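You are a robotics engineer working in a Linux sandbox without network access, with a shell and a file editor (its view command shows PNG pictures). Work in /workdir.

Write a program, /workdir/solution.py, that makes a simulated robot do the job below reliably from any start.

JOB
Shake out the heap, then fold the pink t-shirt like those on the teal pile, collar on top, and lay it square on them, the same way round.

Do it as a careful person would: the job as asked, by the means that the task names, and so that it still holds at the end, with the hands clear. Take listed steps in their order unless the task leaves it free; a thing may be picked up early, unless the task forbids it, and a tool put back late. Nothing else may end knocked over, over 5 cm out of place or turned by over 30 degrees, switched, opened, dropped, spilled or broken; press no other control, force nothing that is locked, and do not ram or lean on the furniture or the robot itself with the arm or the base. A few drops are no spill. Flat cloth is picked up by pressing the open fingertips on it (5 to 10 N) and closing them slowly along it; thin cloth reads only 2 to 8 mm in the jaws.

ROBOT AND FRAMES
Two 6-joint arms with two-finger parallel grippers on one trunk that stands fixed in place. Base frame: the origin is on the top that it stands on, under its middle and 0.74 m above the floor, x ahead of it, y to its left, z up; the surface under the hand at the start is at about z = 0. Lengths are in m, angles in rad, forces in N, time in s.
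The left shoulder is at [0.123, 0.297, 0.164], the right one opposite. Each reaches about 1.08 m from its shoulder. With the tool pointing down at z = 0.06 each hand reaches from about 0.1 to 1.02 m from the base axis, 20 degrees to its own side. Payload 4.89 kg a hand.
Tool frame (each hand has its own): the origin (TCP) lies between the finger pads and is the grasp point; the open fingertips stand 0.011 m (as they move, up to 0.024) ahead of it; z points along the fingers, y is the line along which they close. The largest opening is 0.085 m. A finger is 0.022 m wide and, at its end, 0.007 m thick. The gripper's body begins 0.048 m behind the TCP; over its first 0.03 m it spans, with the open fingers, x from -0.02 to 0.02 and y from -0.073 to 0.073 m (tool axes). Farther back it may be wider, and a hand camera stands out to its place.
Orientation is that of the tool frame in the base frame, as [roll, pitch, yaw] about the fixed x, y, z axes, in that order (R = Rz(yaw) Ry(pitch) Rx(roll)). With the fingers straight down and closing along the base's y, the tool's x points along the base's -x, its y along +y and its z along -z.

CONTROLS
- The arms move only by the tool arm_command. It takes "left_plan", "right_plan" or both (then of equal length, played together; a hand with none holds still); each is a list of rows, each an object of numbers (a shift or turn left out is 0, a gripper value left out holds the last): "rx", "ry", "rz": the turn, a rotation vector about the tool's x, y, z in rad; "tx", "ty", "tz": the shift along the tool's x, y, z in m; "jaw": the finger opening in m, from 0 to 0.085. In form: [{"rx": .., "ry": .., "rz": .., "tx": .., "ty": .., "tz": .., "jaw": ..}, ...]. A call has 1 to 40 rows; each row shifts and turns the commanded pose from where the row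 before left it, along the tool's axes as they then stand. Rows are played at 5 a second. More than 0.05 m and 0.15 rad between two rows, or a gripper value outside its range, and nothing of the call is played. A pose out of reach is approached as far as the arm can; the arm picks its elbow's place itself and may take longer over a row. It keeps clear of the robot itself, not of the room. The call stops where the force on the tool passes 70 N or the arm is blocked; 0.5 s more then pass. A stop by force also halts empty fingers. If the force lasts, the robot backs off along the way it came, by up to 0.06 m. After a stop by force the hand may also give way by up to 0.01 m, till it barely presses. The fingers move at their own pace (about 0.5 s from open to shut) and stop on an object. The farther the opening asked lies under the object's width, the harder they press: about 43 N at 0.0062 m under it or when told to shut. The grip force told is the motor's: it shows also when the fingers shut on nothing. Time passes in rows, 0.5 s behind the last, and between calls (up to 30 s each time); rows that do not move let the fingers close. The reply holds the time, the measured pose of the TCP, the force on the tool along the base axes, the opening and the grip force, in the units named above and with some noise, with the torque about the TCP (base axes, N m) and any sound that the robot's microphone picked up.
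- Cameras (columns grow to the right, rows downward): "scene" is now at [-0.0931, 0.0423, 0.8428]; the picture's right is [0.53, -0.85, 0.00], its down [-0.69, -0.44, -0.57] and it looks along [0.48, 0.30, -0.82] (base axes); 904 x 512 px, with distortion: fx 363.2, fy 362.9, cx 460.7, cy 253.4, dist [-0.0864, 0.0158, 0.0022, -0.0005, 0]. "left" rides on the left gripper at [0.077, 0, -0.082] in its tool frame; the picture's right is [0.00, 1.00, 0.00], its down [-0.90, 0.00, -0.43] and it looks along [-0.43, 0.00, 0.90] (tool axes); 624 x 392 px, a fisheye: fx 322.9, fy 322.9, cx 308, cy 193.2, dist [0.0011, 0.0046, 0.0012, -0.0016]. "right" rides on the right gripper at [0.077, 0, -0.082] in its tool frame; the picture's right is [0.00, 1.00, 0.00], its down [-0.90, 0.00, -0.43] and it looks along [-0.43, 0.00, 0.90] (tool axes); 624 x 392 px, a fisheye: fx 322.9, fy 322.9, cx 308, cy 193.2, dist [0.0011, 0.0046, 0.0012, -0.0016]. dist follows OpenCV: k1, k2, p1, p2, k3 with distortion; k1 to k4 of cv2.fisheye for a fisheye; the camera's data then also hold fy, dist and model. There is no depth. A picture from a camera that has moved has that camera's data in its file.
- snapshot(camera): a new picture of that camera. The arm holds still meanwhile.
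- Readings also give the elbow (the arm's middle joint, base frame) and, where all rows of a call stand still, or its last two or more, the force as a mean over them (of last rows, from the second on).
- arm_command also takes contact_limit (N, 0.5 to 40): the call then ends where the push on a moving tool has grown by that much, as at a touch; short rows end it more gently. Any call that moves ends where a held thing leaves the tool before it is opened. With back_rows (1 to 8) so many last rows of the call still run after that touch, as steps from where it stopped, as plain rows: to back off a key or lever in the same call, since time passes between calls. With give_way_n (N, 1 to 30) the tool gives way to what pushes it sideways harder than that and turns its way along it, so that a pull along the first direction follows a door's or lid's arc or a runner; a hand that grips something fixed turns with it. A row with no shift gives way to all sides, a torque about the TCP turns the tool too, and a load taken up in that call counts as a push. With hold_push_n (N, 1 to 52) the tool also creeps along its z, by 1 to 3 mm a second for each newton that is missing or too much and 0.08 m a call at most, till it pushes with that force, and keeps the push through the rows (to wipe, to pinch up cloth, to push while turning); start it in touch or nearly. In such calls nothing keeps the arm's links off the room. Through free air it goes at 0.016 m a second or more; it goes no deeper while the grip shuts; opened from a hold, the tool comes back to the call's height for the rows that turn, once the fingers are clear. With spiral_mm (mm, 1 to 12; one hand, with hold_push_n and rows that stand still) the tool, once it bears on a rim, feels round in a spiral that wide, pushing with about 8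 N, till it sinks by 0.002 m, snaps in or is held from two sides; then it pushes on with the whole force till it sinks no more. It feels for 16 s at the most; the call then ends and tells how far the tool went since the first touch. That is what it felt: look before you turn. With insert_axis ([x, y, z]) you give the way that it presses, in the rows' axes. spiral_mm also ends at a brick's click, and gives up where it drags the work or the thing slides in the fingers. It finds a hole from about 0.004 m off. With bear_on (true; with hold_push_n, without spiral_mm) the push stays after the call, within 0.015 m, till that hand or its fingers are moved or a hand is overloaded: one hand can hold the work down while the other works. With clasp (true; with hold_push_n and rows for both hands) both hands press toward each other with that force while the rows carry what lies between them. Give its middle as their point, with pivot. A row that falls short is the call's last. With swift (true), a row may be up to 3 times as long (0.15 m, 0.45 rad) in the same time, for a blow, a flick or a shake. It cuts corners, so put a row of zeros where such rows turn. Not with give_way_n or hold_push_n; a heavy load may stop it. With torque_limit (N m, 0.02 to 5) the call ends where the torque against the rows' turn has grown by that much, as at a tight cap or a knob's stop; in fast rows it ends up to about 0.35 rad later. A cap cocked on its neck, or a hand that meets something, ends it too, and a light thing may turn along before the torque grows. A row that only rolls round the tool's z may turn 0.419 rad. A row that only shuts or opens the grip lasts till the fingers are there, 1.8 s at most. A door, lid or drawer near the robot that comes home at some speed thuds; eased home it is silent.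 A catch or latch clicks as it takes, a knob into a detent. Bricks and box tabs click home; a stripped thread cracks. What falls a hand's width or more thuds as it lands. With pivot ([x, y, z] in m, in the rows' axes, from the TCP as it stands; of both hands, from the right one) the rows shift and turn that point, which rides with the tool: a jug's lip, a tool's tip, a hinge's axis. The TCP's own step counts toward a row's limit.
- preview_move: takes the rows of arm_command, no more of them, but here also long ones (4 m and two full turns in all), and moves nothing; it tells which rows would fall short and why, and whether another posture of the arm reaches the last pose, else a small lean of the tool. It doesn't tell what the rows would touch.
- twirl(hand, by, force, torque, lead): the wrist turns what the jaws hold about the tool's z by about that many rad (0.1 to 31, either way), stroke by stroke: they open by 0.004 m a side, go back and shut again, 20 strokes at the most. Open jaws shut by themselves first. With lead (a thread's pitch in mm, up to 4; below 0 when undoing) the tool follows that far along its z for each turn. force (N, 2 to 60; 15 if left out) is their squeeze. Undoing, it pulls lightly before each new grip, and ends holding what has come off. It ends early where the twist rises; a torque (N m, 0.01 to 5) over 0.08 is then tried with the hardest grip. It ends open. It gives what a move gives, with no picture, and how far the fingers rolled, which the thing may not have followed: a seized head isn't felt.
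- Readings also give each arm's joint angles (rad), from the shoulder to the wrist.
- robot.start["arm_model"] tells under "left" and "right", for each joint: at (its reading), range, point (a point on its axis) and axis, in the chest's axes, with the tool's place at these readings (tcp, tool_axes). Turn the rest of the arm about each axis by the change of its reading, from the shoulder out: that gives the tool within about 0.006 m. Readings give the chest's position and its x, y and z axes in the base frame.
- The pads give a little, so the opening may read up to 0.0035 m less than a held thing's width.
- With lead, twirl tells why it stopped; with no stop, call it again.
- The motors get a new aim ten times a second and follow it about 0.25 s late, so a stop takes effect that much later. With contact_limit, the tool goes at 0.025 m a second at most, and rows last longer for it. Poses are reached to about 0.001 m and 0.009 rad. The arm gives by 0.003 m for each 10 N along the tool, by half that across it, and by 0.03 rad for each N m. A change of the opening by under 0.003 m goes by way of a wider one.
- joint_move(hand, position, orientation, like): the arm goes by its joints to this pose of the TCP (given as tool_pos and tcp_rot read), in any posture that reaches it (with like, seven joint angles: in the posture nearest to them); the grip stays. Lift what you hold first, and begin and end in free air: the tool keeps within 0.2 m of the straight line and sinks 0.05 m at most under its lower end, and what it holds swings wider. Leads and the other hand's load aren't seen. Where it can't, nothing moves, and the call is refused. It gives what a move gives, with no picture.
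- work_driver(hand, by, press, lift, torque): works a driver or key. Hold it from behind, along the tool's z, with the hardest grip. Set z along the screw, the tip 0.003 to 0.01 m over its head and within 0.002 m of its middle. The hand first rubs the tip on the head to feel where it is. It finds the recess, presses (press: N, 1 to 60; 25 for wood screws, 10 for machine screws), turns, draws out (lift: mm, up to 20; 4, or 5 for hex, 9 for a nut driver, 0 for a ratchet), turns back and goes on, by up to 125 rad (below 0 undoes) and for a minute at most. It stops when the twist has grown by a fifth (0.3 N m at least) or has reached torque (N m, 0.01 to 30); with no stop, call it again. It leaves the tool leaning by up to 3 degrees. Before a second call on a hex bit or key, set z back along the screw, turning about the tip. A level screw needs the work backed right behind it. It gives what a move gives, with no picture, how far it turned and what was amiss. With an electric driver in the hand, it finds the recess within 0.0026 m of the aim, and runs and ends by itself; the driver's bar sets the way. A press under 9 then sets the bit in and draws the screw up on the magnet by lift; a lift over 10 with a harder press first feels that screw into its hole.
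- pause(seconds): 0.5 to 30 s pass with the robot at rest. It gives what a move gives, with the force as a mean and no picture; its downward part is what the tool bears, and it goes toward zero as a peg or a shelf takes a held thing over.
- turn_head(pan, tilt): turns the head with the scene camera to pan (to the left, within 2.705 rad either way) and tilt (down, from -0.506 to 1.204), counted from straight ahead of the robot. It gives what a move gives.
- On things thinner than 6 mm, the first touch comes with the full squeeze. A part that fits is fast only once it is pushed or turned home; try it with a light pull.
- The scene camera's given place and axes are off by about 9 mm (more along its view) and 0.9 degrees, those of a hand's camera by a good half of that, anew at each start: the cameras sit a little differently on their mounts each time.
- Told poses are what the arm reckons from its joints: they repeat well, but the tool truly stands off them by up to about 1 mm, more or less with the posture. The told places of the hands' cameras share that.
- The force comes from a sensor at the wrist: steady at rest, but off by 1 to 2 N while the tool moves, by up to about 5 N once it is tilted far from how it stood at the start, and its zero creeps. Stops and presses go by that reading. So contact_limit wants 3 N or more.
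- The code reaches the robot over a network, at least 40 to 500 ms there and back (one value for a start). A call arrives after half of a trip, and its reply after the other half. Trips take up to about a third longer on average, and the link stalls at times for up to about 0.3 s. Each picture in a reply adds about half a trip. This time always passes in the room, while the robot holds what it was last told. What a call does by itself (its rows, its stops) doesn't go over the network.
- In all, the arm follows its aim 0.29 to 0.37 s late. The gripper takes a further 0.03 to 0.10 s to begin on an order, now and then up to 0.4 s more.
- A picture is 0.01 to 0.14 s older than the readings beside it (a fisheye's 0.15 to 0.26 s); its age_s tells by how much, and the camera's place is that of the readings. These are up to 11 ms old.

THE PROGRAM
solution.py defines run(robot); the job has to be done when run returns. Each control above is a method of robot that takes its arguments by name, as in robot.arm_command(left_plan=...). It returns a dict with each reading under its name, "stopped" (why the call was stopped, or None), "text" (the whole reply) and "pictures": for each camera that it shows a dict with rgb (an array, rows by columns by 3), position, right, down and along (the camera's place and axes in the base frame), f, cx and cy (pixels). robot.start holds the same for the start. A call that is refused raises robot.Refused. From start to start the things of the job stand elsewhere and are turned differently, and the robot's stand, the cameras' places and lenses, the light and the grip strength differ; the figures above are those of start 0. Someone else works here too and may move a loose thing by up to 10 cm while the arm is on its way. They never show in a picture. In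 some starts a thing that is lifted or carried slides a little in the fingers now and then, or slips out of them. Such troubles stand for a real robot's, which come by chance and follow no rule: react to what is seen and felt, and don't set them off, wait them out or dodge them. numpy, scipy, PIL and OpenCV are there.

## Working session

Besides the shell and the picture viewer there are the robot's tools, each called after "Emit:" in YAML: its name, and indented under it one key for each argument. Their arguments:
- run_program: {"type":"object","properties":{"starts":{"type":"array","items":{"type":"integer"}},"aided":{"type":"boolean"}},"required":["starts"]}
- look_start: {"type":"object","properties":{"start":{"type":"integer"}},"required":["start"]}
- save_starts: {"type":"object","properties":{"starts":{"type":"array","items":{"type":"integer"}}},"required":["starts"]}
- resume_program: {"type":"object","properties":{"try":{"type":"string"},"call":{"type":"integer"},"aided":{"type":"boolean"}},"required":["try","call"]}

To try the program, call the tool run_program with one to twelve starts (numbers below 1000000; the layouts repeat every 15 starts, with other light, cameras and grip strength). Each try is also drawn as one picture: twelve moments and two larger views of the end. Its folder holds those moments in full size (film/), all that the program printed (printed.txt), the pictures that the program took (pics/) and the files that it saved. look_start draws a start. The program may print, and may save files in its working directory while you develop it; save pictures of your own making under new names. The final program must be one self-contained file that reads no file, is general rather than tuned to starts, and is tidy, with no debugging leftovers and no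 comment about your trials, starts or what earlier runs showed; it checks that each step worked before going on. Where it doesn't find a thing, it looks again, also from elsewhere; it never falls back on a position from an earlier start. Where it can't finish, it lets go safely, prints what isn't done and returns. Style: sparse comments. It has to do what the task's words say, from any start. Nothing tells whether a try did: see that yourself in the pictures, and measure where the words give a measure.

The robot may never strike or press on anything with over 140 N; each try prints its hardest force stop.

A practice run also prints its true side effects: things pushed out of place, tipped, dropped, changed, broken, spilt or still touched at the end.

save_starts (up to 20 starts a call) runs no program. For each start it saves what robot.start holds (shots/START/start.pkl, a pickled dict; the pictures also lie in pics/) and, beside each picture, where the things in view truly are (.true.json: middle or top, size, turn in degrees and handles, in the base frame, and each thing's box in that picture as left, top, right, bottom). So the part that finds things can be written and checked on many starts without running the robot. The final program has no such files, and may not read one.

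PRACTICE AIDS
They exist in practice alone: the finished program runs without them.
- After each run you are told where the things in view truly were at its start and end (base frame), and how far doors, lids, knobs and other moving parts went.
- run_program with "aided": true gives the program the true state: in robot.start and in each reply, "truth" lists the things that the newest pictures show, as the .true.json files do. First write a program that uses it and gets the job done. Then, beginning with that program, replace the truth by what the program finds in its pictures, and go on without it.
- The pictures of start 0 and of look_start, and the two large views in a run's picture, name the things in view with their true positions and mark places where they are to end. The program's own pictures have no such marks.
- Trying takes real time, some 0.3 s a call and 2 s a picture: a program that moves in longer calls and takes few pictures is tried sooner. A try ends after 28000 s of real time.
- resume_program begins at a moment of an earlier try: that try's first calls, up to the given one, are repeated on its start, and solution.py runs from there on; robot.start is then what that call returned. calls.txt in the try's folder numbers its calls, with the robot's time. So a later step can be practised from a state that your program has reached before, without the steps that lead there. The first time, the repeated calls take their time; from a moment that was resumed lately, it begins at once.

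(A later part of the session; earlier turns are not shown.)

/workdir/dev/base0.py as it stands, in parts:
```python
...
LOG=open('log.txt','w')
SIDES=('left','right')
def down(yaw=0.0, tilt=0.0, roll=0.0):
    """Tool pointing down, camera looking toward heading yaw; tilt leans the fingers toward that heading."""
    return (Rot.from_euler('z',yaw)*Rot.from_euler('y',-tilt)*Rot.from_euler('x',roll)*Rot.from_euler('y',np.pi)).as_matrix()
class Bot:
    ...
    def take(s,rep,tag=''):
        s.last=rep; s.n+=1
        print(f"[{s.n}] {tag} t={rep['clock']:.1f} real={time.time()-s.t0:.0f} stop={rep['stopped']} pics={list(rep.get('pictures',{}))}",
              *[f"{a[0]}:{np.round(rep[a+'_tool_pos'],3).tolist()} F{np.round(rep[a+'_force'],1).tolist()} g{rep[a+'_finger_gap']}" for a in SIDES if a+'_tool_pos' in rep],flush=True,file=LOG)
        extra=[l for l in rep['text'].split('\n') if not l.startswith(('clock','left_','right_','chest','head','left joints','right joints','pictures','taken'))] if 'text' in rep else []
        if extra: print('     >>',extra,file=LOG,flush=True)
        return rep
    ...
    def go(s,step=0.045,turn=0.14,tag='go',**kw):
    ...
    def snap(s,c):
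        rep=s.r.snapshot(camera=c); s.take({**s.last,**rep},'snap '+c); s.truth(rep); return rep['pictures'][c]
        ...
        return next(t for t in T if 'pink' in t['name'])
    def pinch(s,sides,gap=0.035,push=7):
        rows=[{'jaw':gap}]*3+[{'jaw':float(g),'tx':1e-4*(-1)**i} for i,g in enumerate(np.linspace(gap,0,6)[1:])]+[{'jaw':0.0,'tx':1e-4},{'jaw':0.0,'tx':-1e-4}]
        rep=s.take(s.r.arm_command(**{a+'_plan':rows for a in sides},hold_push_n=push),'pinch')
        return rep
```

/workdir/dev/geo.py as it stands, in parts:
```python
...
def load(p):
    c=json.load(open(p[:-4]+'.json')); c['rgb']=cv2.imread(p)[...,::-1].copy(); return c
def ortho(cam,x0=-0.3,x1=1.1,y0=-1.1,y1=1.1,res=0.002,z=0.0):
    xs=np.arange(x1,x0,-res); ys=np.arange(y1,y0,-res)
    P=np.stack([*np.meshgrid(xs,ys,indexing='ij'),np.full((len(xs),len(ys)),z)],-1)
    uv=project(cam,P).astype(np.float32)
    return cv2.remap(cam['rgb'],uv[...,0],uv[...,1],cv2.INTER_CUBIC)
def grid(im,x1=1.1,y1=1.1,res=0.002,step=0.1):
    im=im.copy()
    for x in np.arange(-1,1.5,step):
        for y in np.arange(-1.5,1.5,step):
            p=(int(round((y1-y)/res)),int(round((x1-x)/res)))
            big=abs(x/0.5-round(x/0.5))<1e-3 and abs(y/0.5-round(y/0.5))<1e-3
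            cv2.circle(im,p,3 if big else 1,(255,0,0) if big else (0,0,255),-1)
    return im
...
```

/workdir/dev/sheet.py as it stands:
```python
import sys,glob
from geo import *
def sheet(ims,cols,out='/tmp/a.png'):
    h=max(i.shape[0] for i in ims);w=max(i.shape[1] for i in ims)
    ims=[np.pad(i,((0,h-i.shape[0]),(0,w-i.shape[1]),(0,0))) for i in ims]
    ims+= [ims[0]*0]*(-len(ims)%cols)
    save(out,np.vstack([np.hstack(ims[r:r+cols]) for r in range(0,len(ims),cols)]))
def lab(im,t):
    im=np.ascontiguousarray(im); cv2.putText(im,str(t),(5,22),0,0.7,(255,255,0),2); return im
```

View /tmp/a.png

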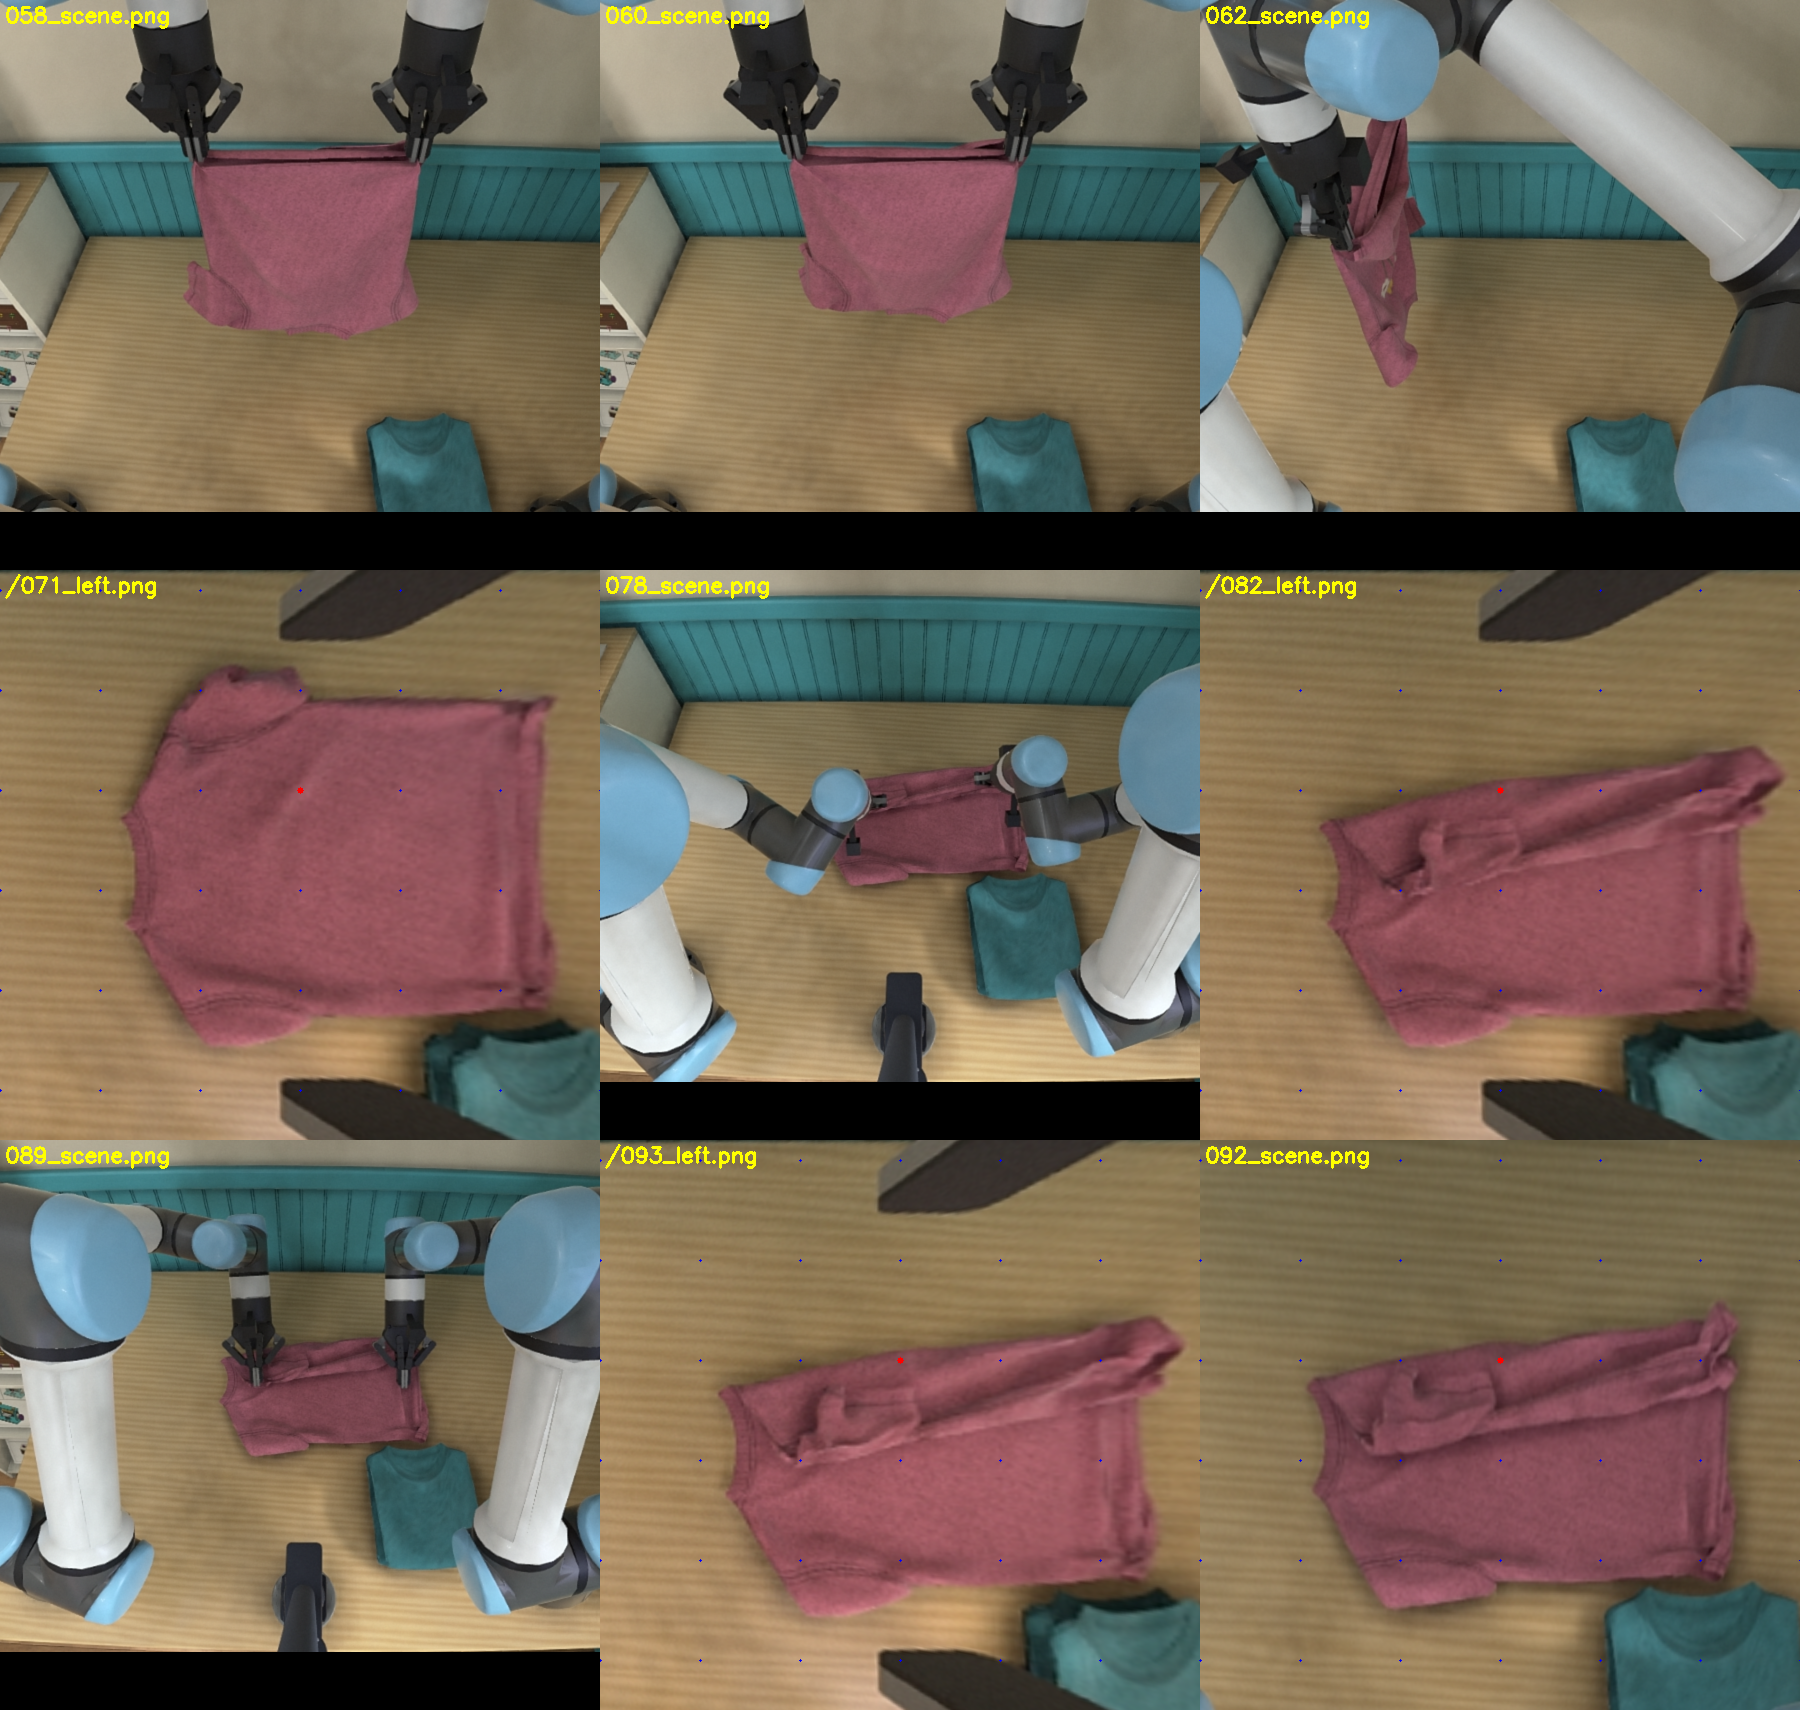

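```bash
cd /workdir/dev && python3 - <<'EOF'
s=open('base0.py').read()
i=s.index("    def pinch")
s=s[:i]+'''    def pinch(s,sides,gap=0.03,push=7):
        rows=[{'jaw':gap}]*2+[{'jaw':float(g),'rz':0.012*(-1)**i} for i,g in enumerate([gap*.75,gap*.5,gap*.25,0,0,0])]
        return s.take(s.r.arm_command(**{a+'_plan':rows for a in sides},hold_push_n=push),'pinch')
def tip(g,R): return np.array(g,float)-0.02*R[:,2]
def look(b):
    b.go(left=([0.42,0.20,0.40],down(-np.pi/2),0.085),right=([0.42,-0.28,0.40],down(np.pi/2),0.085))
    b.snap('scene'); b.snap('left'); b.snap('right')
'''
open('base0.py','w').write(s)
EOF
cat > e5.py <<'EOF'
def run(robot):
    b=Bot(robot)
    yaw=0.1; l=np.array([np.cos(yaw),np.sin(yaw)])
    ways={}
    for hand,(g0,d) in dict(left=((0.265,0.075),0.10),right=((0.305,-0.195),0.085)).items():
        w=[]
        for f in np.linspace(0,1,7):
            R=down(yaw,-0.1-0.8*f); th=np.pi*f
            g=np.array(g0)+l*d*(1-np.cos(th))/2
            w.append((tip([*g,0.009+0.45*d*np.sin(th)+0.014*f],R),R))
        ways[hand]=w
    b.go(**{h:[(w[0][0]+[0,0,0.1],w[0][1],0.03),(w[0][0],)] for h,w in ways.items()})
    b.pinch(SIDES,gap=0.03)
    b.go(**{h:w[1:] for h,w in ways.items()},step=0.03)
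    b.snap('scene')
    b.go(**{h:[(w[-1][0]+[0.002,0,0],None,0.02),(w[-1][0]+[0.004,0,0],),(w[-1][0]+[0.03,0,0],),(w[-1][0]+[0.05,0,0.05],)] for h,w in ways.items()},step=0.015)
    look(b)
EOF
cat base0.py kin.py e5.py > ../solution.py; sed -n '61,64p' ../runs/006_start6/calls.txt
```

```text
61 163.0 s snapshot
62 163.6 s snapshot
63 164.2 s snapshot
64 164.8 s snapshot
```

Emit:
resume_program:
  try: "006_start6"
  call: 63
  aided: true

```text
start 6: the program ran to its end; ended at 182 s after 9 calls; force stops 0; side effects: none; picture: runs/007_start6/film.png
truly, at the start (base frame, m): pink t-shirt middle [0.398, 0.4, 0.032], its own corners (two of the hem, then the upper outer ends) [[0.322, 0.358, 0.002], [0.389, 0.401, 0.002], [0.476, 0.323, 0.001], [0.319, 0.451, 0.001]], the middle of its top edge [0.491, 0.404, 0.002], 20% lying open; stick pin leaflet middle [0.574, 0.815, 0.353], turned -90.0 degrees
truly, at the end (base frame, m): pink t-shirt middle [0.42, -0.025, 0.01], its own corners (two of the hem, then the upper outer ends) [[0.497, -0.219, 0.039], [0.327, -0.195, 0.022], [0.379, 0.097, 0.014], [0.47, 0.095, 0.017]], the middle of its top edge [0.416, 0.165, 0.004], 46% lying open
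```

```bash
cd /workdir/dev; cat > show.py <<'EOF'
from sheet import *
import os
def show(run,x0=0.15,x1=0.72,y0=-0.3,y1=0.3,cols=3,pick=None):
    os.system(f"grep -v ' snap' ../runs/{run}/log.txt | cut -c1-230")
    f=sorted(glob.glob(f'../runs/{run}/pics/*.png'))[1:]
    ims=[]
    for i,p in enumerate(f):
        if pick and i not in pick: continue
        if 'scene' in p: ims.append(lab(cv2.resize(load(p)['rgb'][100:480,260:660],(600,570),interpolation=cv2.INTER_CUBIC),p[-13:]))
        else: ims.append(lab(grid(ortho(load(p),x0=x0,x1=x1,y0=y0,y1=y1,res=0.001,z=0.012),x1=x1,y1=y1,res=.001),p[-13:]))
    sheet(ims,cols)
EOF
python3 -c "
from show import *
show('007_start6',cols=2)"
```

```text
[1] go t=168.5 real=4 stop=None pics=[] l:[0.265, 0.076, 0.03] F[-0.1, -0.1, 0.7] g0.0304 r:[0.306, -0.195, 0.03] F[0.0, 0.0, 0.6] g0.03
[2] pinch t=171.1 real=19 stop=None pics=[] l:[0.266, 0.076, 0.029] F[1.3, -0.6, 7.7] g0.0044 r:[0.306, -0.194, 0.028] F[1.0, 1.9, 7.9] g0.0029
[3] go t=173.3 real=31 stop=None pics=[] l:[0.38, 0.087, 0.034] F[-0.8, -1.7, 4.2] g0.004 r:[0.404, -0.185, 0.033] F[1.0, -2.3, 1.8] g0.0025
   truth {'centre': [0.418, -0.025, 0.009], 'top_z': 0.042, 'own_corners': [[0.497, -0.219, 0.039], [0.337, -0.193, 0.025], [0.371, 0.099, 0.004], [0.462, 0.091, 0.03]], 'lies_open': 0.46, 'neck': [0.415, 0.164, 0.004]}
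[5] go t=176.6 real=47 stop=None pics=[] l:[0.429, 0.087, 0.084] F[0.3, 0.2, -1.3] g0.0199 r:[0.456, -0.185, 0.086] F[1.3, -3.4, 0.8] g0.0203
[6] go t=180.4 real=49 stop=None pics=[] l:[0.422, 0.2, 0.4] F[0.2, 0.2, -0.1] g0.0851 r:[0.42, -0.279, 0.4] F[0.1, 0.0, -0.7] g0.0851
   truth {'centre': [0.42, -0.025, 0.01], 'top_z': 0.042, 'own_corners': [[0.497, -0.219, 0.039], [0.327, -0.195, 0.022], [0.379, 0.097, 0.014], [0.47, 0.095, 0.017]], 'lies_open': 0.46, 'neck': [0.416, 0.165, 0.004]}
   truth {'centre': [0.42, -0.025, 0.01], 'top_z': 0.042, 'own_corners': [[0.497, -0.219, 0.039], [0.327, -0.195, 0.022], [0.379, 0.097, 0.014], [0.47, 0.095, 0.017]], 'lies_open': 0.46, 'neck': [0.416, 0.165, 0.004]}
   truth {'centre': [0.42, -0.025, 0.01], 'top_z': 0.042, 'own_corners': [[0.497, -0.219, 0.039], [0.327, -0.195, 0.022], [0.379, 0.097, 0.014], [0.47, 0.095, 0.017]], 'lies_open': 0.46, 'neck': [0.416, 0.165, 0.004]}
```

View /tmp/a.png

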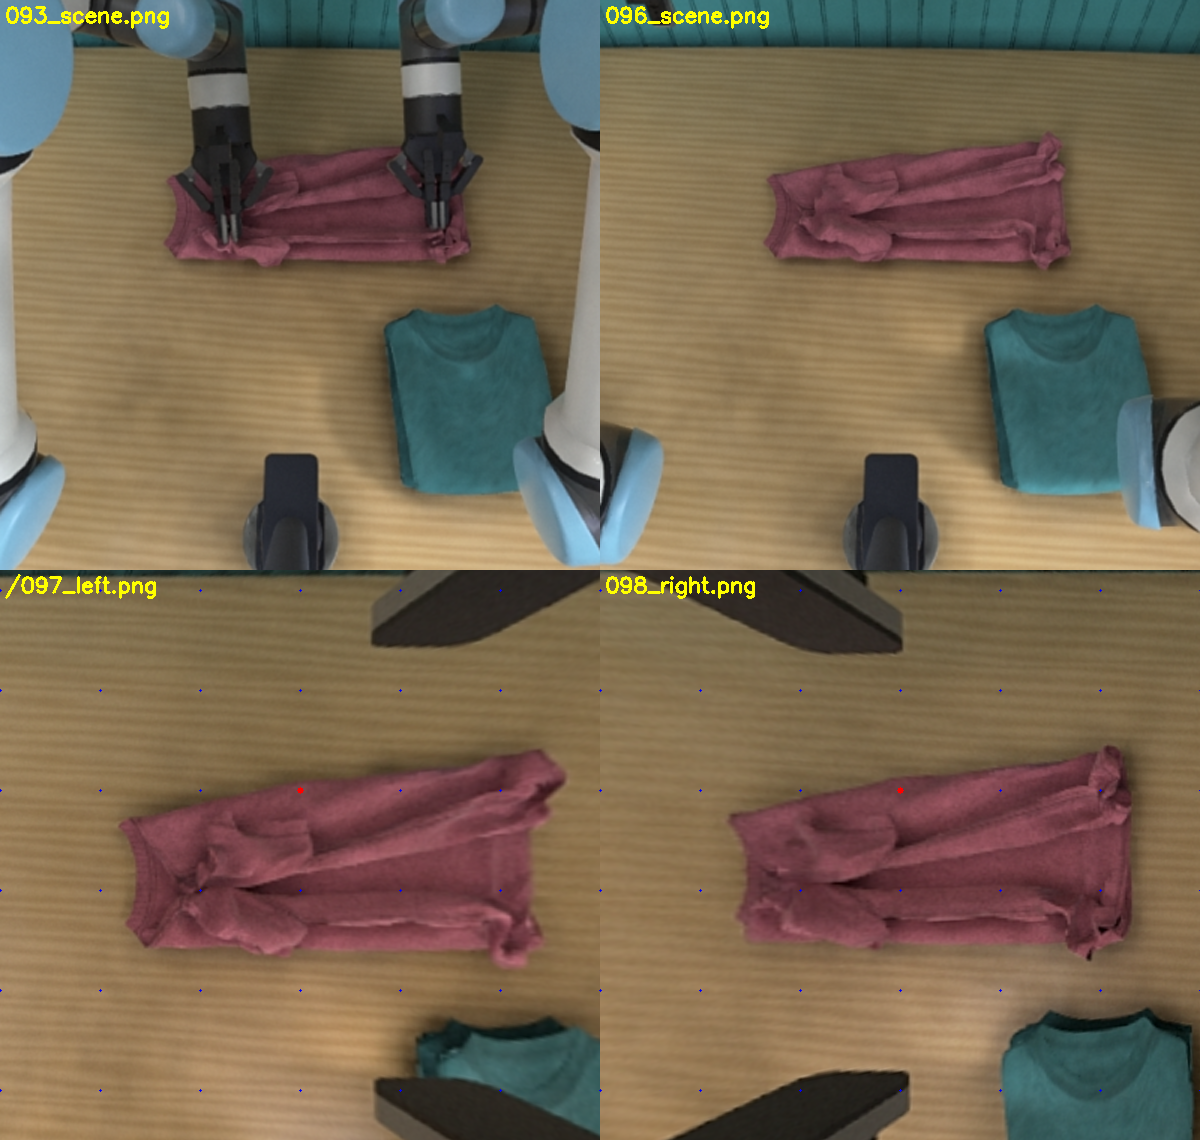

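```bash
cd /workdir/dev && cat >> base0.py <<'EOF'
def lean(R,d,ang):
    """wrist leans toward horizontal direction d"""
    return Rot.from_rotvec(np.cross([0,0,1.0],[d[0],d[1],0])*ang).as_matrix()@R
def ridge_fold(b,pts,Rs,out,h,drag,end_lean,gap=0.03,z0=0.009,zend=0.012,back=None):
    out=np.array([*out,0.0]); U=np.array([0,0,1.0]); back=h if back is None else back
    G={a:np.array([*pts[a],z0]) for a in pts}
    b.go(**{a:[(tip(G[a]+0.1*U,Rs[a]),Rs[a],gap),(tip(G[a],Rs[a]),)] for a in pts})
    b.pinch(list(pts),gap=gap)
    b.go(**{a:[(tip(G[a]+0.04*U-0.01*out,Rs[a]),),(tip(G[a]+h*U-back*out,Rs[a]),)] for a in pts})
    b.snap('scene')
    E={a:G[a]+out*drag+(zend-z0)*U for a in pts}; RE={a:lean(Rs[a],out,end_lean) for a in pts}
    b.go(**{a:[(tip(E[a]+0.04*U-0.065*out,Rs[a]),),(tip(E[a],RE[a]),RE[a])] for a in pts},step=0.03)
    b.snap('scene')
    b.go(**{a:[(tip(E[a]+0.002*out,RE[a]),None,0.022),(tip(E[a]+0.004*out,RE[a]),),(tip(E[a]+0.006*out,RE[a]),),(tip(E[a]+0.035*out+0.004*U,RE[a]),),(tip(E[a]+0.045*out+0.07*U,RE[a]),)] for a in pts},step=0.02)
EOF
cat > e6.py <<'EOF'
def run(robot):
    b=Bot(robot)
    Rs=dict(left=down(-np.pi/2),right=down(np.pi/2))
    ridge_fold(b,dict(left=(0.508,0.125),right=(0.523,-0.19)),Rs,(1,0),0.17,0.01,0.4)
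    look(b)
    ridge_fold(b,dict(left=(0.347,0.125),right=(0.362,-0.19)),Rs,(-1,0),0.15,0.0,0.0)
    look(b)
EOF
cat base0.py kin.py e6.py > ../solution.py; sed -n '52,54p' ../runs/006_start6/calls.txt
```

```text
52 132.9 s snapshot
53 133.5 s snapshot
54 134.1 s snapshot
```

Emit:
resume_program:
  try: "006_start6"
  call: 53
  aided: true

```text
start 6: the program ran to its end; ended at 173 s after 22 calls; force stops 0; side effects: none; picture: runs/008_start6/film.png
truly, at the start (base frame, m): pink t-shirt middle [0.398, 0.4, 0.032], its own corners (two of the hem, then the upper outer ends) [[0.322, 0.358, 0.002], [0.389, 0.401, 0.002], [0.476, 0.323, 0.001], [0.319, 0.451, 0.001]], the middle of its top edge [0.491, 0.404, 0.002], 20% lying open; stick pin leaflet middle [0.574, 0.815, 0.353], turned -90.0 degrees
truly, at the end (base frame, m): pink t-shirt middle [0.431, -0.022, 0.01], its own corners (two of the hem, then the upper outer ends) [[0.552, -0.181, 0.002], [0.385, -0.222, 0.005], [0.367, 0.066, 0.001], [0.399, 0.061, 0.001]], the middle of its top edge [0.4, 0.166, 0.002], 51% lying open
```

```bash
cd /workdir/dev; python3 -c "
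from show import *
show('008_start6',cols=4,pick=[0,1,2,3,5,6,7,8])"
```

```text
[1] go t=136.9 real=3 stop=None pics=[] l:[0.507, 0.125, 0.029] F[0.0, 0.6, -0.1] g0.03 r:[0.523, -0.19, 0.029] F[0.0, 0.2, 0.2] g0.03
[2] pinch t=139.6 real=14 stop=None pics=[] l:[0.508, 0.125, 0.026] F[0.8, 1.0, 7.2] g0.004 r:[0.524, -0.191, 0.027] F[-0.8, 0.0, 7.0] g0.0032
[3] go t=141.9 real=25 stop=None pics=[] l:[0.337, 0.124, 0.197] F[0.7, 0.3, -0.6] g0.004 r:[0.352, -0.19, 0.195] F[0.7, 0.3, -0.4] g0.0032
   truth {'centre': [0.335, -0.025, 0.078], 'top_z': 0.19, 'own_corners': [[0.4, -0.202, 0.155], [0.309, -0.214, 0.017], [0.304, 0.085, 0.001], [0.384, 0.079, 0.038]], 'lies_open': 0.26, 'neck': [0.327, 0.168, 0.098]}
[5] go t=145.3 real=40 stop=None pics=[] l:[0.525, 0.127, 0.03] F[-1.0, 0.3, -0.5] g0.004 r:[0.541, -0.19, 0.031] F[-0.2, -1.3, 1.4] g0.0032
   truth {'centre': [0.419, -0.025, 0.008], 'top_z': 0.027, 'own_corners': [[0.531, -0.188, 0.001], [0.322, -0.214, 0.017], [0.312, 0.084, 0.001], [0.414, 0.072, 0.001]], 'lies_open': 0.65, 'neck': [0.438, 0.168, 0.002]}
[7] go t=148.8 real=54 stop=None pics=[] l:[0.571, 0.125, 0.101] F[0.1, -0.1, -1.4] g0.022 r:[0.586, -0.19, 0.1] F[0.6, -1.4, -0.2] g0.022
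[8] go t=151.6 real=56 stop=None pics=[] l:[0.421, 0.2, 0.401] F[-0.1, 0.4, -0.5] g0.0851 r:[0.42, -0.279, 0.4] F[0.1, 0.1, -0.7] g0.0851
   truth {'centre': [0.428, -0.028, 0.008], 'top_z': 0.027, 'own_corners': [[0.562, -0.186, 0.002], [0.343, -0.222, 0.016], [0.314, 0.084, 0.001], [0.415, 0.07, 0.001]], 'lies_open': 0.66, 'neck': [0.435, 0.167, 0.002]}
   truth {'centre': [0.428, -0.028, 0.008], 'top_z': 0.027, 'own_corners': [[0.562, -0.186, 0.002], [0.343, -0.222, 0.016], [0.314, 0.084, 0.001], [0.415, 0.07, 0.001]], 'lies_open': 0.66, 'neck': [0.435, 0.167, 0.002]}
   truth {'centre': [0.428, -0.028, 0.008], 'top_z': 0.027, 'own_corners': [[0.562, -0.186, 0.002], [0.343, -0.222, 0.016], [0.314, 0.084, 0.001], [0.415, 0.07, 0.001]], 'lies_open': 0.66, 'neck': [0.435, 0.167, 0.002]}
[12] go t=156.5 real=63 stop=None pics=[] l:[0.348, 0.126, 0.029] F[0.1, 0.4, 0.1] g0.03 r:[0.361, -0.189, 0.03] F[0.3, 0.2, 0.1] g0.0304
[13] pinch t=159.2 real=75 stop=None pics=[] l:[0.349, 0.125, 0.026] F[-0.8, 0.7, 6.7] g0.0025 r:[0.362, -0.189, 0.026] F[0.5, -0.7, 8.4] g0.0025
[14] go t=161.2 real=83 stop=None pics=[] l:[0.497, 0.126, 0.176] F[0.2, 0.1, -0.1] g0.0025 r:[0.513, -0.191, 0.175] F[-0.2, 0.6, -0.3] g0.0025
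   truth {'centre': [0.494, -0.025, 0.055], 'top_z': 0.163, 'own_corners': [[0.558, -0.186, 0.002], [0.477, -0.231, 0.113], [0.426, 0.068, 0.032], [0.423, 0.057, 0.019]], 'lies_open': 0.27, 'neck': [0.501, 0.164, 0.08]}
[16] go t=164.4 real=97 stop=None pics=[] l:[0.347, 0.124, 0.032] F[1.2, 0.5, 0.2] g0.0025 r:[0.362, -0.189, 0.032] F[0.7, 0.3, 0.1] g0.0025
   truth {'centre': [0.443, -0.024, 0.01], 'top_z': 0.033, 'own_corners': [[0.558, -0.186, 0.002], [0.392, -0.22, 0.005], [0.378, 0.065, 0.001], [0.408, 0.061, 0.001]], 'lies_open': 0.5, 'neck': [0.42, 0.163, 0.002]}
[18] go t=167.9 real=111 stop=None pics=[] l:[0.302, 0.125, 0.102] F[0.2, 0.6, -0.4] g0.0224 r:[0.317, -0.19, 0.102] F[0.3, 0.5, -0.3] g0.0224
[19] go t=170.6 real=112 stop=None pics=[] l:[0.42, 0.202, 0.399] F[0.5, 0.5, -0.5] g0.0847 r:[0.421, -0.279, 0.401] F[0.4, 0.6, -0.4] g0.0851
   truth {'centre': [0.431, -0.022, 0.01], 'top_z': 0.032, 'own_corners': [[0.552, -0.181, 0.002], [0.385, -0.222, 0.005], [0.367, 0.066, 0.001], [0.399, 0.061, 0.001]], 'lies_open': 0.51, 'neck': [0.4, 0.166, 0.002]}
   truth {'centre': [0.431, -0.022, 0.01], 'top_z': 0.032, 'own_corners': [[0.552, -0.181, 0.002], [0.385, -0.222, 0.005], [0.367, 0.066, 0.001], [0.399, 0.061, 0.001]], 'lies_open': 0.51, 'neck': [0.4, 0.166, 0.002]}
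   truth {'centre': [0.431, -0.022, 0.01], 'top_z': 0.032, 'own_corners': [[0.552, -0.181, 0.002], [0.385, -0.222, 0.005], [0.367, 0.066, 0.001], [0.399, 0.061, 0.001]], 'lies_open': 0.51, 'neck': [0.4, 0.166, 0.002]}
```

View /tmp/a.png

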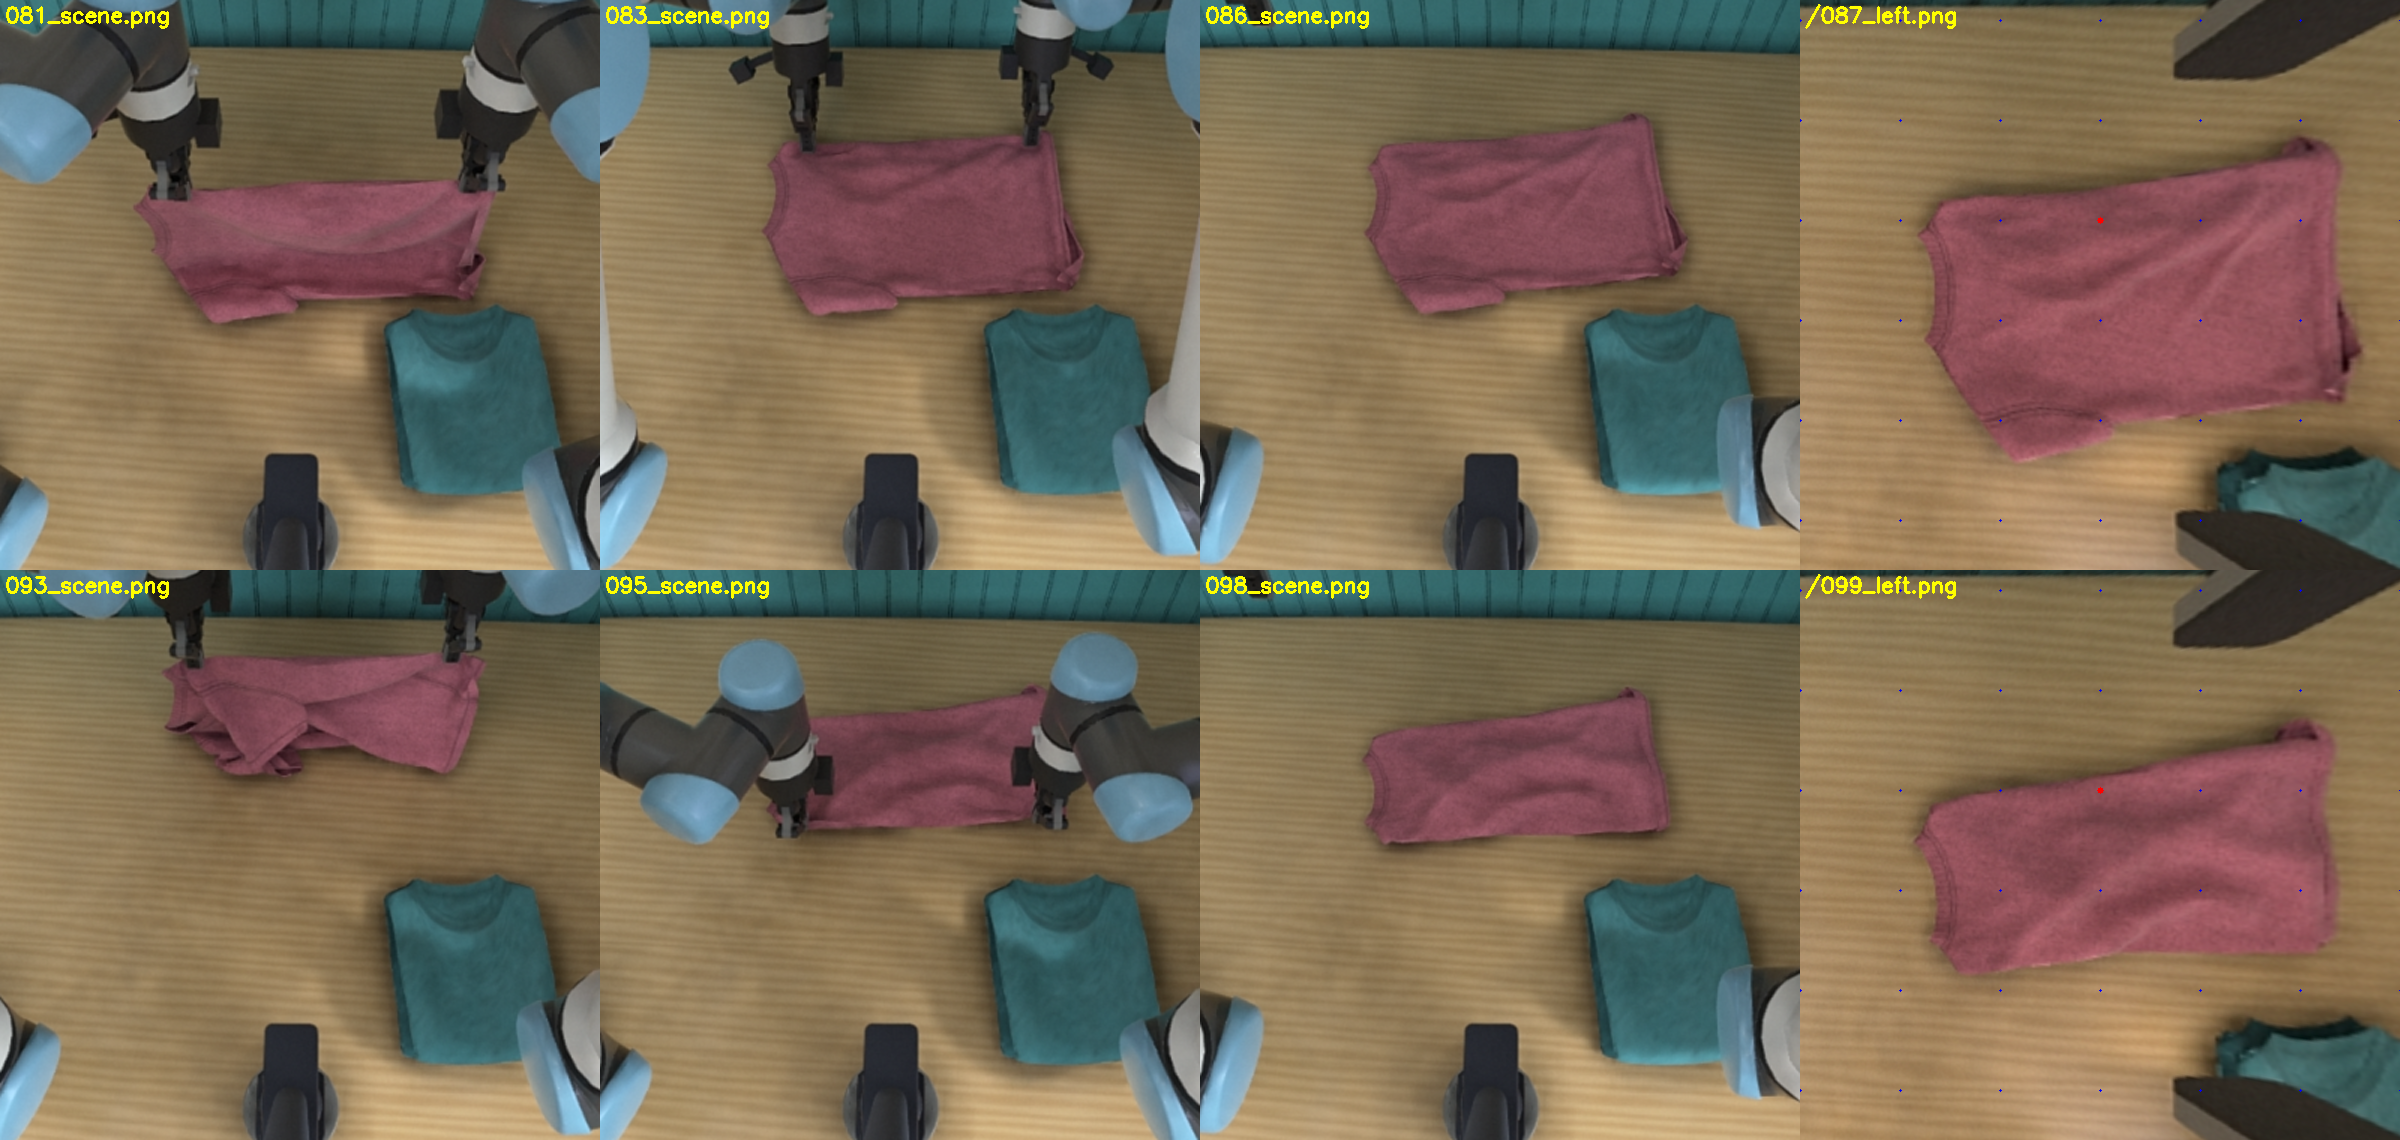

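```bash
cd /workdir/dev && cat > e7.py <<'EOF'
def run(robot):
    b=Bot(robot)
    Rs=dict(left=down(-np.pi/2),right=down(np.pi/2))
    tests=[(0.53,0.08,0.03,7,4),(0.45,0.08,0.03,12,4),(0.37,0.08,0.03,12,1),(0.33,0.03,0.03,4,4),(0.41,0.03,0.05,7,6),(0.49,0.03,0.02,7,2),(0.55,0.03,0.03,10,8),(0.45,0.12,0.03,20,4)]
    for x,y,gap,push,n in tests:
        G=dict(left=np.array([x,y,0.009]),right=np.array([x,y-0.2,0.009]))
        b.go(**{a:[(tip(G[a]+[0,0,0.03],Rs[a]),Rs[a],gap),(tip(G[a],Rs[a]),)] for a in G})
        rows=[{'jaw':gap}]*2+[{'jaw':float(g),'rz':0.012*(-1)**i} for i,g in enumerate(list(np.linspace(gap,0,n+1)[1:])+[0,0,0])]
        b.take(robot.arm_command(left_plan=rows,right_plan=rows,hold_push_n=push),f'PINCH {gap} {push} {n}')
        b.go(**{a:(tip(G[a]+[0,0,0.03],Rs[a]),) for a in G},tag='LIFT')
        b.go(**{a:[(tip(G[a]-[0,0,0.003],Rs[a]),),(tip(G[a]-[0,0,0.004],Rs[a]),None,gap/2),(tip(G[a]-[0,0,0.005],Rs[a]),None,gap+0.005),(tip(G[a]-[0,0,0.004],Rs[a]),),(tip(G[a]-[0,0,0.005],Rs[a]),),(tip(G[a]+[0,0,0.03],Rs[a]),)] for a in G},step=0.02)
    look(b)
EOF
cat base0.py kin.py e7.py > ../solution.py
```

```text
(no output)
```

Emit:
resume_program:
  try: "006_start6"
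  call: 53
  aided: true

```text
start 6: the program ran to its end; ended at 214 s after 36 calls; force stops 0; side effects: none; picture: runs/009_start6/film.png
truly, at the start (base frame, m): pink t-shirt middle [0.398, 0.4, 0.032], its own corners (two of the hem, then the upper outer ends) [[0.322, 0.358, 0.002], [0.389, 0.401, 0.002], [0.476, 0.323, 0.001], [0.319, 0.451, 0.001]], the middle of its top edge [0.491, 0.404, 0.002], 20% lying open; stick pin leaflet middle [0.574, 0.815, 0.353], turned -90.0 degrees
truly, at the end (base frame, m): pink t-shirt middle [0.438, -0.024, 0.007], its own corners (two of the hem, then the upper outer ends) [[0.588, -0.21, 0.013], [0.317, -0.231, 0.02], [0.325, 0.083, 0.001], [0.621, 0.06, 0.002]], the middle of its top edge [0.428, 0.171, 0.002], 76% lying open
```

```bash
cd /workdir/dev; python3 -c "
from show import *
show('009_start6',cols=2,pick=[0,1])" | grep -E "PINCH|LIFT|>>"
```

```text
[2] PINCH 0.03 7 4 t=139.8 real=16 stop=None pics=[] l:[0.53, 0.079, 0.026] F[-0.4, 0.7, 7.1] g0.0032 r:[0.53, -0.12, 0.026] F[0.7, 0.0, 6.8] g0.0029
[3] LIFT t=141.1 real=22 stop=None pics=[] l:[0.529, 0.08, 0.056] F[0.4, 0.1, 0.0] g0.0032 r:[0.53, -0.12, 0.056] F[0.1, 0.9, -0.6] g0.0025
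[6] PINCH 0.03 12 4 t=148.3 real=47 stop=None pics=[] l:[0.451, 0.08, 0.026] F[-0.1, 0.0, 12.7] g0.0029 r:[0.452, -0.12, 0.026] F[1.0, -1.2, 12.0] g0.0036
[7] LIFT t=149.6 real=55 stop=None pics=[] l:[0.449, 0.08, 0.054] F[0.9, 0.1, -0.6] g0.0025 r:[0.449, -0.121, 0.054] F[0.3, 0.4, -0.4] g0.0036
[10] PINCH 0.03 12 1 t=156.7 real=85 stop=None pics=[] l:[0.37, 0.08, 0.026] F[0.9, 2.0, 10.1] g0.004 r:[0.371, -0.12, 0.026] F[-1.0, 1.3, 12.0] g0.004
[11] LIFT t=157.9 real=93 stop=None pics=[] l:[0.369, 0.08, 0.055] F[0.3, 0.2, -0.6] g0.0036 r:[0.37, -0.12, 0.054] F[0.5, 0.1, -0.3] g0.0036
[14] PINCH 0.03 4 4 t=165.8 real=124 stop=None pics=[] l:[0.33, 0.03, 0.028] F[0.5, 0.6, 4.6] g0.0025 r:[0.331, -0.169, 0.027] F[-0.6, -0.1, 5.2] g0.0036
[15] LIFT t=167.1 real=128 stop=None pics=[] l:[0.33, 0.03, 0.057] F[0.2, 0.4, -0.4] g0.0025 r:[0.33, -0.17, 0.057] F[0.2, 0.3, -0.9] g0.0036
[18] PINCH 0.05 7 6 t=175.4 real=154 stop=None pics=[] l:[0.41, 0.029, 0.026] F[-1.2, 0.9, 7.7] g0.0047 r:[0.41, -0.17, 0.026] F[1.0, -0.5, 6.8] g0.0044
[19] LIFT t=176.7 real=159 stop=None pics=[] l:[0.41, 0.03, 0.057] F[0.6, 0.3, -0.1] g0.0044 r:[0.409, -0.171, 0.056] F[0.2, 0.4, -0.5] g0.004
[22] PINCH 0.02 7 2 t=185.7 real=183 stop=None pics=[] l:[0.49, 0.029, 0.026] F[1.2, -1.4, 6.9] g0.0025 r:[0.49, -0.169, 0.026] F[-1.7, 0.1, 7.8] g0.0
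[23] LIFT t=187.8 real=190 stop=None pics=[] l:[0.49, 0.03, 0.056] F[0.7, 0.5, -0.4] g0.0021 r:[0.49, -0.17, 0.057] F[0.1, 0.2, -0.6] g0.0
[26] PINCH 0.03 10 8 t=195.7 real=218 stop=None pics=[] l:[0.551, 0.03, 0.027] F[2.2, -0.2, 10.0] g0.0032 r:[0.551, -0.17, 0.026] F[-0.2, -0.4, 9.7] g0.0032
[27] LIFT t=197.0 real=225 stop=None pics=[] l:[0.549, 0.03, 0.055] F[0.4, 0.6, -0.1] g0.0032 r:[0.549, -0.17, 0.054] F[0.0, 0.5, -0.9] g0.0032
[30] PINCH 0.03 20 4 t=204.3 real=254 stop=None pics=[] l:[0.45, 0.119, 0.026] F[-2.4, -0.7, 19.7] g0.0047 r:[0.452, -0.079, 0.026] F[0.0, 0.7, 19.3] g0.0036
[31] LIFT t=206.1 real=263 stop=None pics=[] l:[0.449, 0.121, 0.051] F[0.5, 0.3, -0.3] g0.0025 r:[0.448, -0.081, 0.051] F[-0.1, 0.2, -0.9] g0.0032
```

View /tmp/a.png

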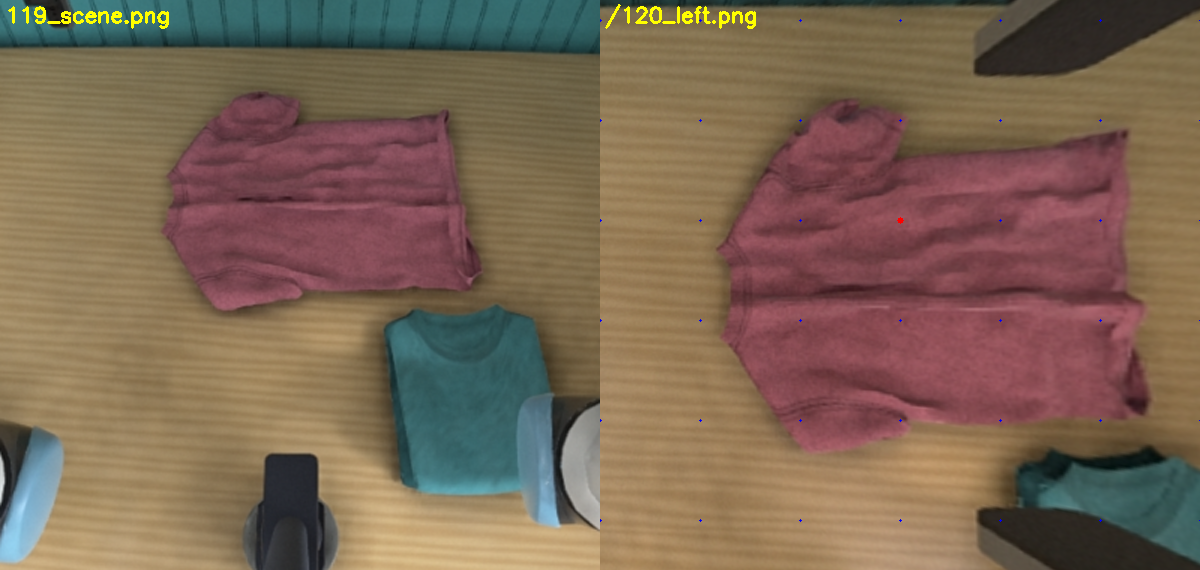

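```bash
cd /workdir/dev && cat > e8.py <<'EOF'
def run(robot):
    b=Bot(robot)
    for t in robot.start['truth']:
        if 'teal' in t['name']: print(t,file=LOG)
    b.go(left=([0.33,0.1,0.25],down(0)),right=([0.52,-0.1,0.25],down(2.9)))
    Rs=dict(left=down(0.08),right=down(np.pi+0.08))
    ridge_fold(b,dict(left=(0.355,-0.048),right=(0.495,-0.036)),Rs,(0.08,-1),0.245,0.0,0.0,gap=0.05,z0=0.014,zend=0.02,back=0.2)
    b.go(left=([0.33,0.1,0.25],down(0)),right=([0.52,-0.15,0.25],down(2.0)))
    look(b)
EOF
cat base0.py kin.py e8.py > ../solution.py; tail -2 ../runs/008_start6/calls.txt
```

```text
74 171.7 s snapshot
75 172.3 s snapshot
```

Emit:
resume_program:
  try: "008_start6"
  call: 75
  aided: true

```text
start 6: the program ran to its end; ended at 194 s after 13 calls; force stops 0; side effects: none; picture: runs/010_start6/film.png
truly, at the start (base frame, m): pink t-shirt middle [0.398, 0.4, 0.032], its own corners (two of the hem, then the upper outer ends) [[0.322, 0.358, 0.002], [0.389, 0.401, 0.002], [0.476, 0.323, 0.001], [0.319, 0.451, 0.001]], the middle of its top edge [0.491, 0.404, 0.002], 20% lying open; stick pin leaflet middle [0.574, 0.815, 0.353], turned -90.0 degrees
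truly, at the end (base frame, m): pink t-shirt middle [0.431, -0.022, 0.01], its own corners (two of the hem, then the upper outer ends) [[0.552, -0.181, 0.002], [0.385, -0.222, 0.005], [0.367, 0.066, 0.001], [0.399, 0.061, 0.001]], the middle of its top edge [0.4, 0.166, 0.002], 51% lying open
```

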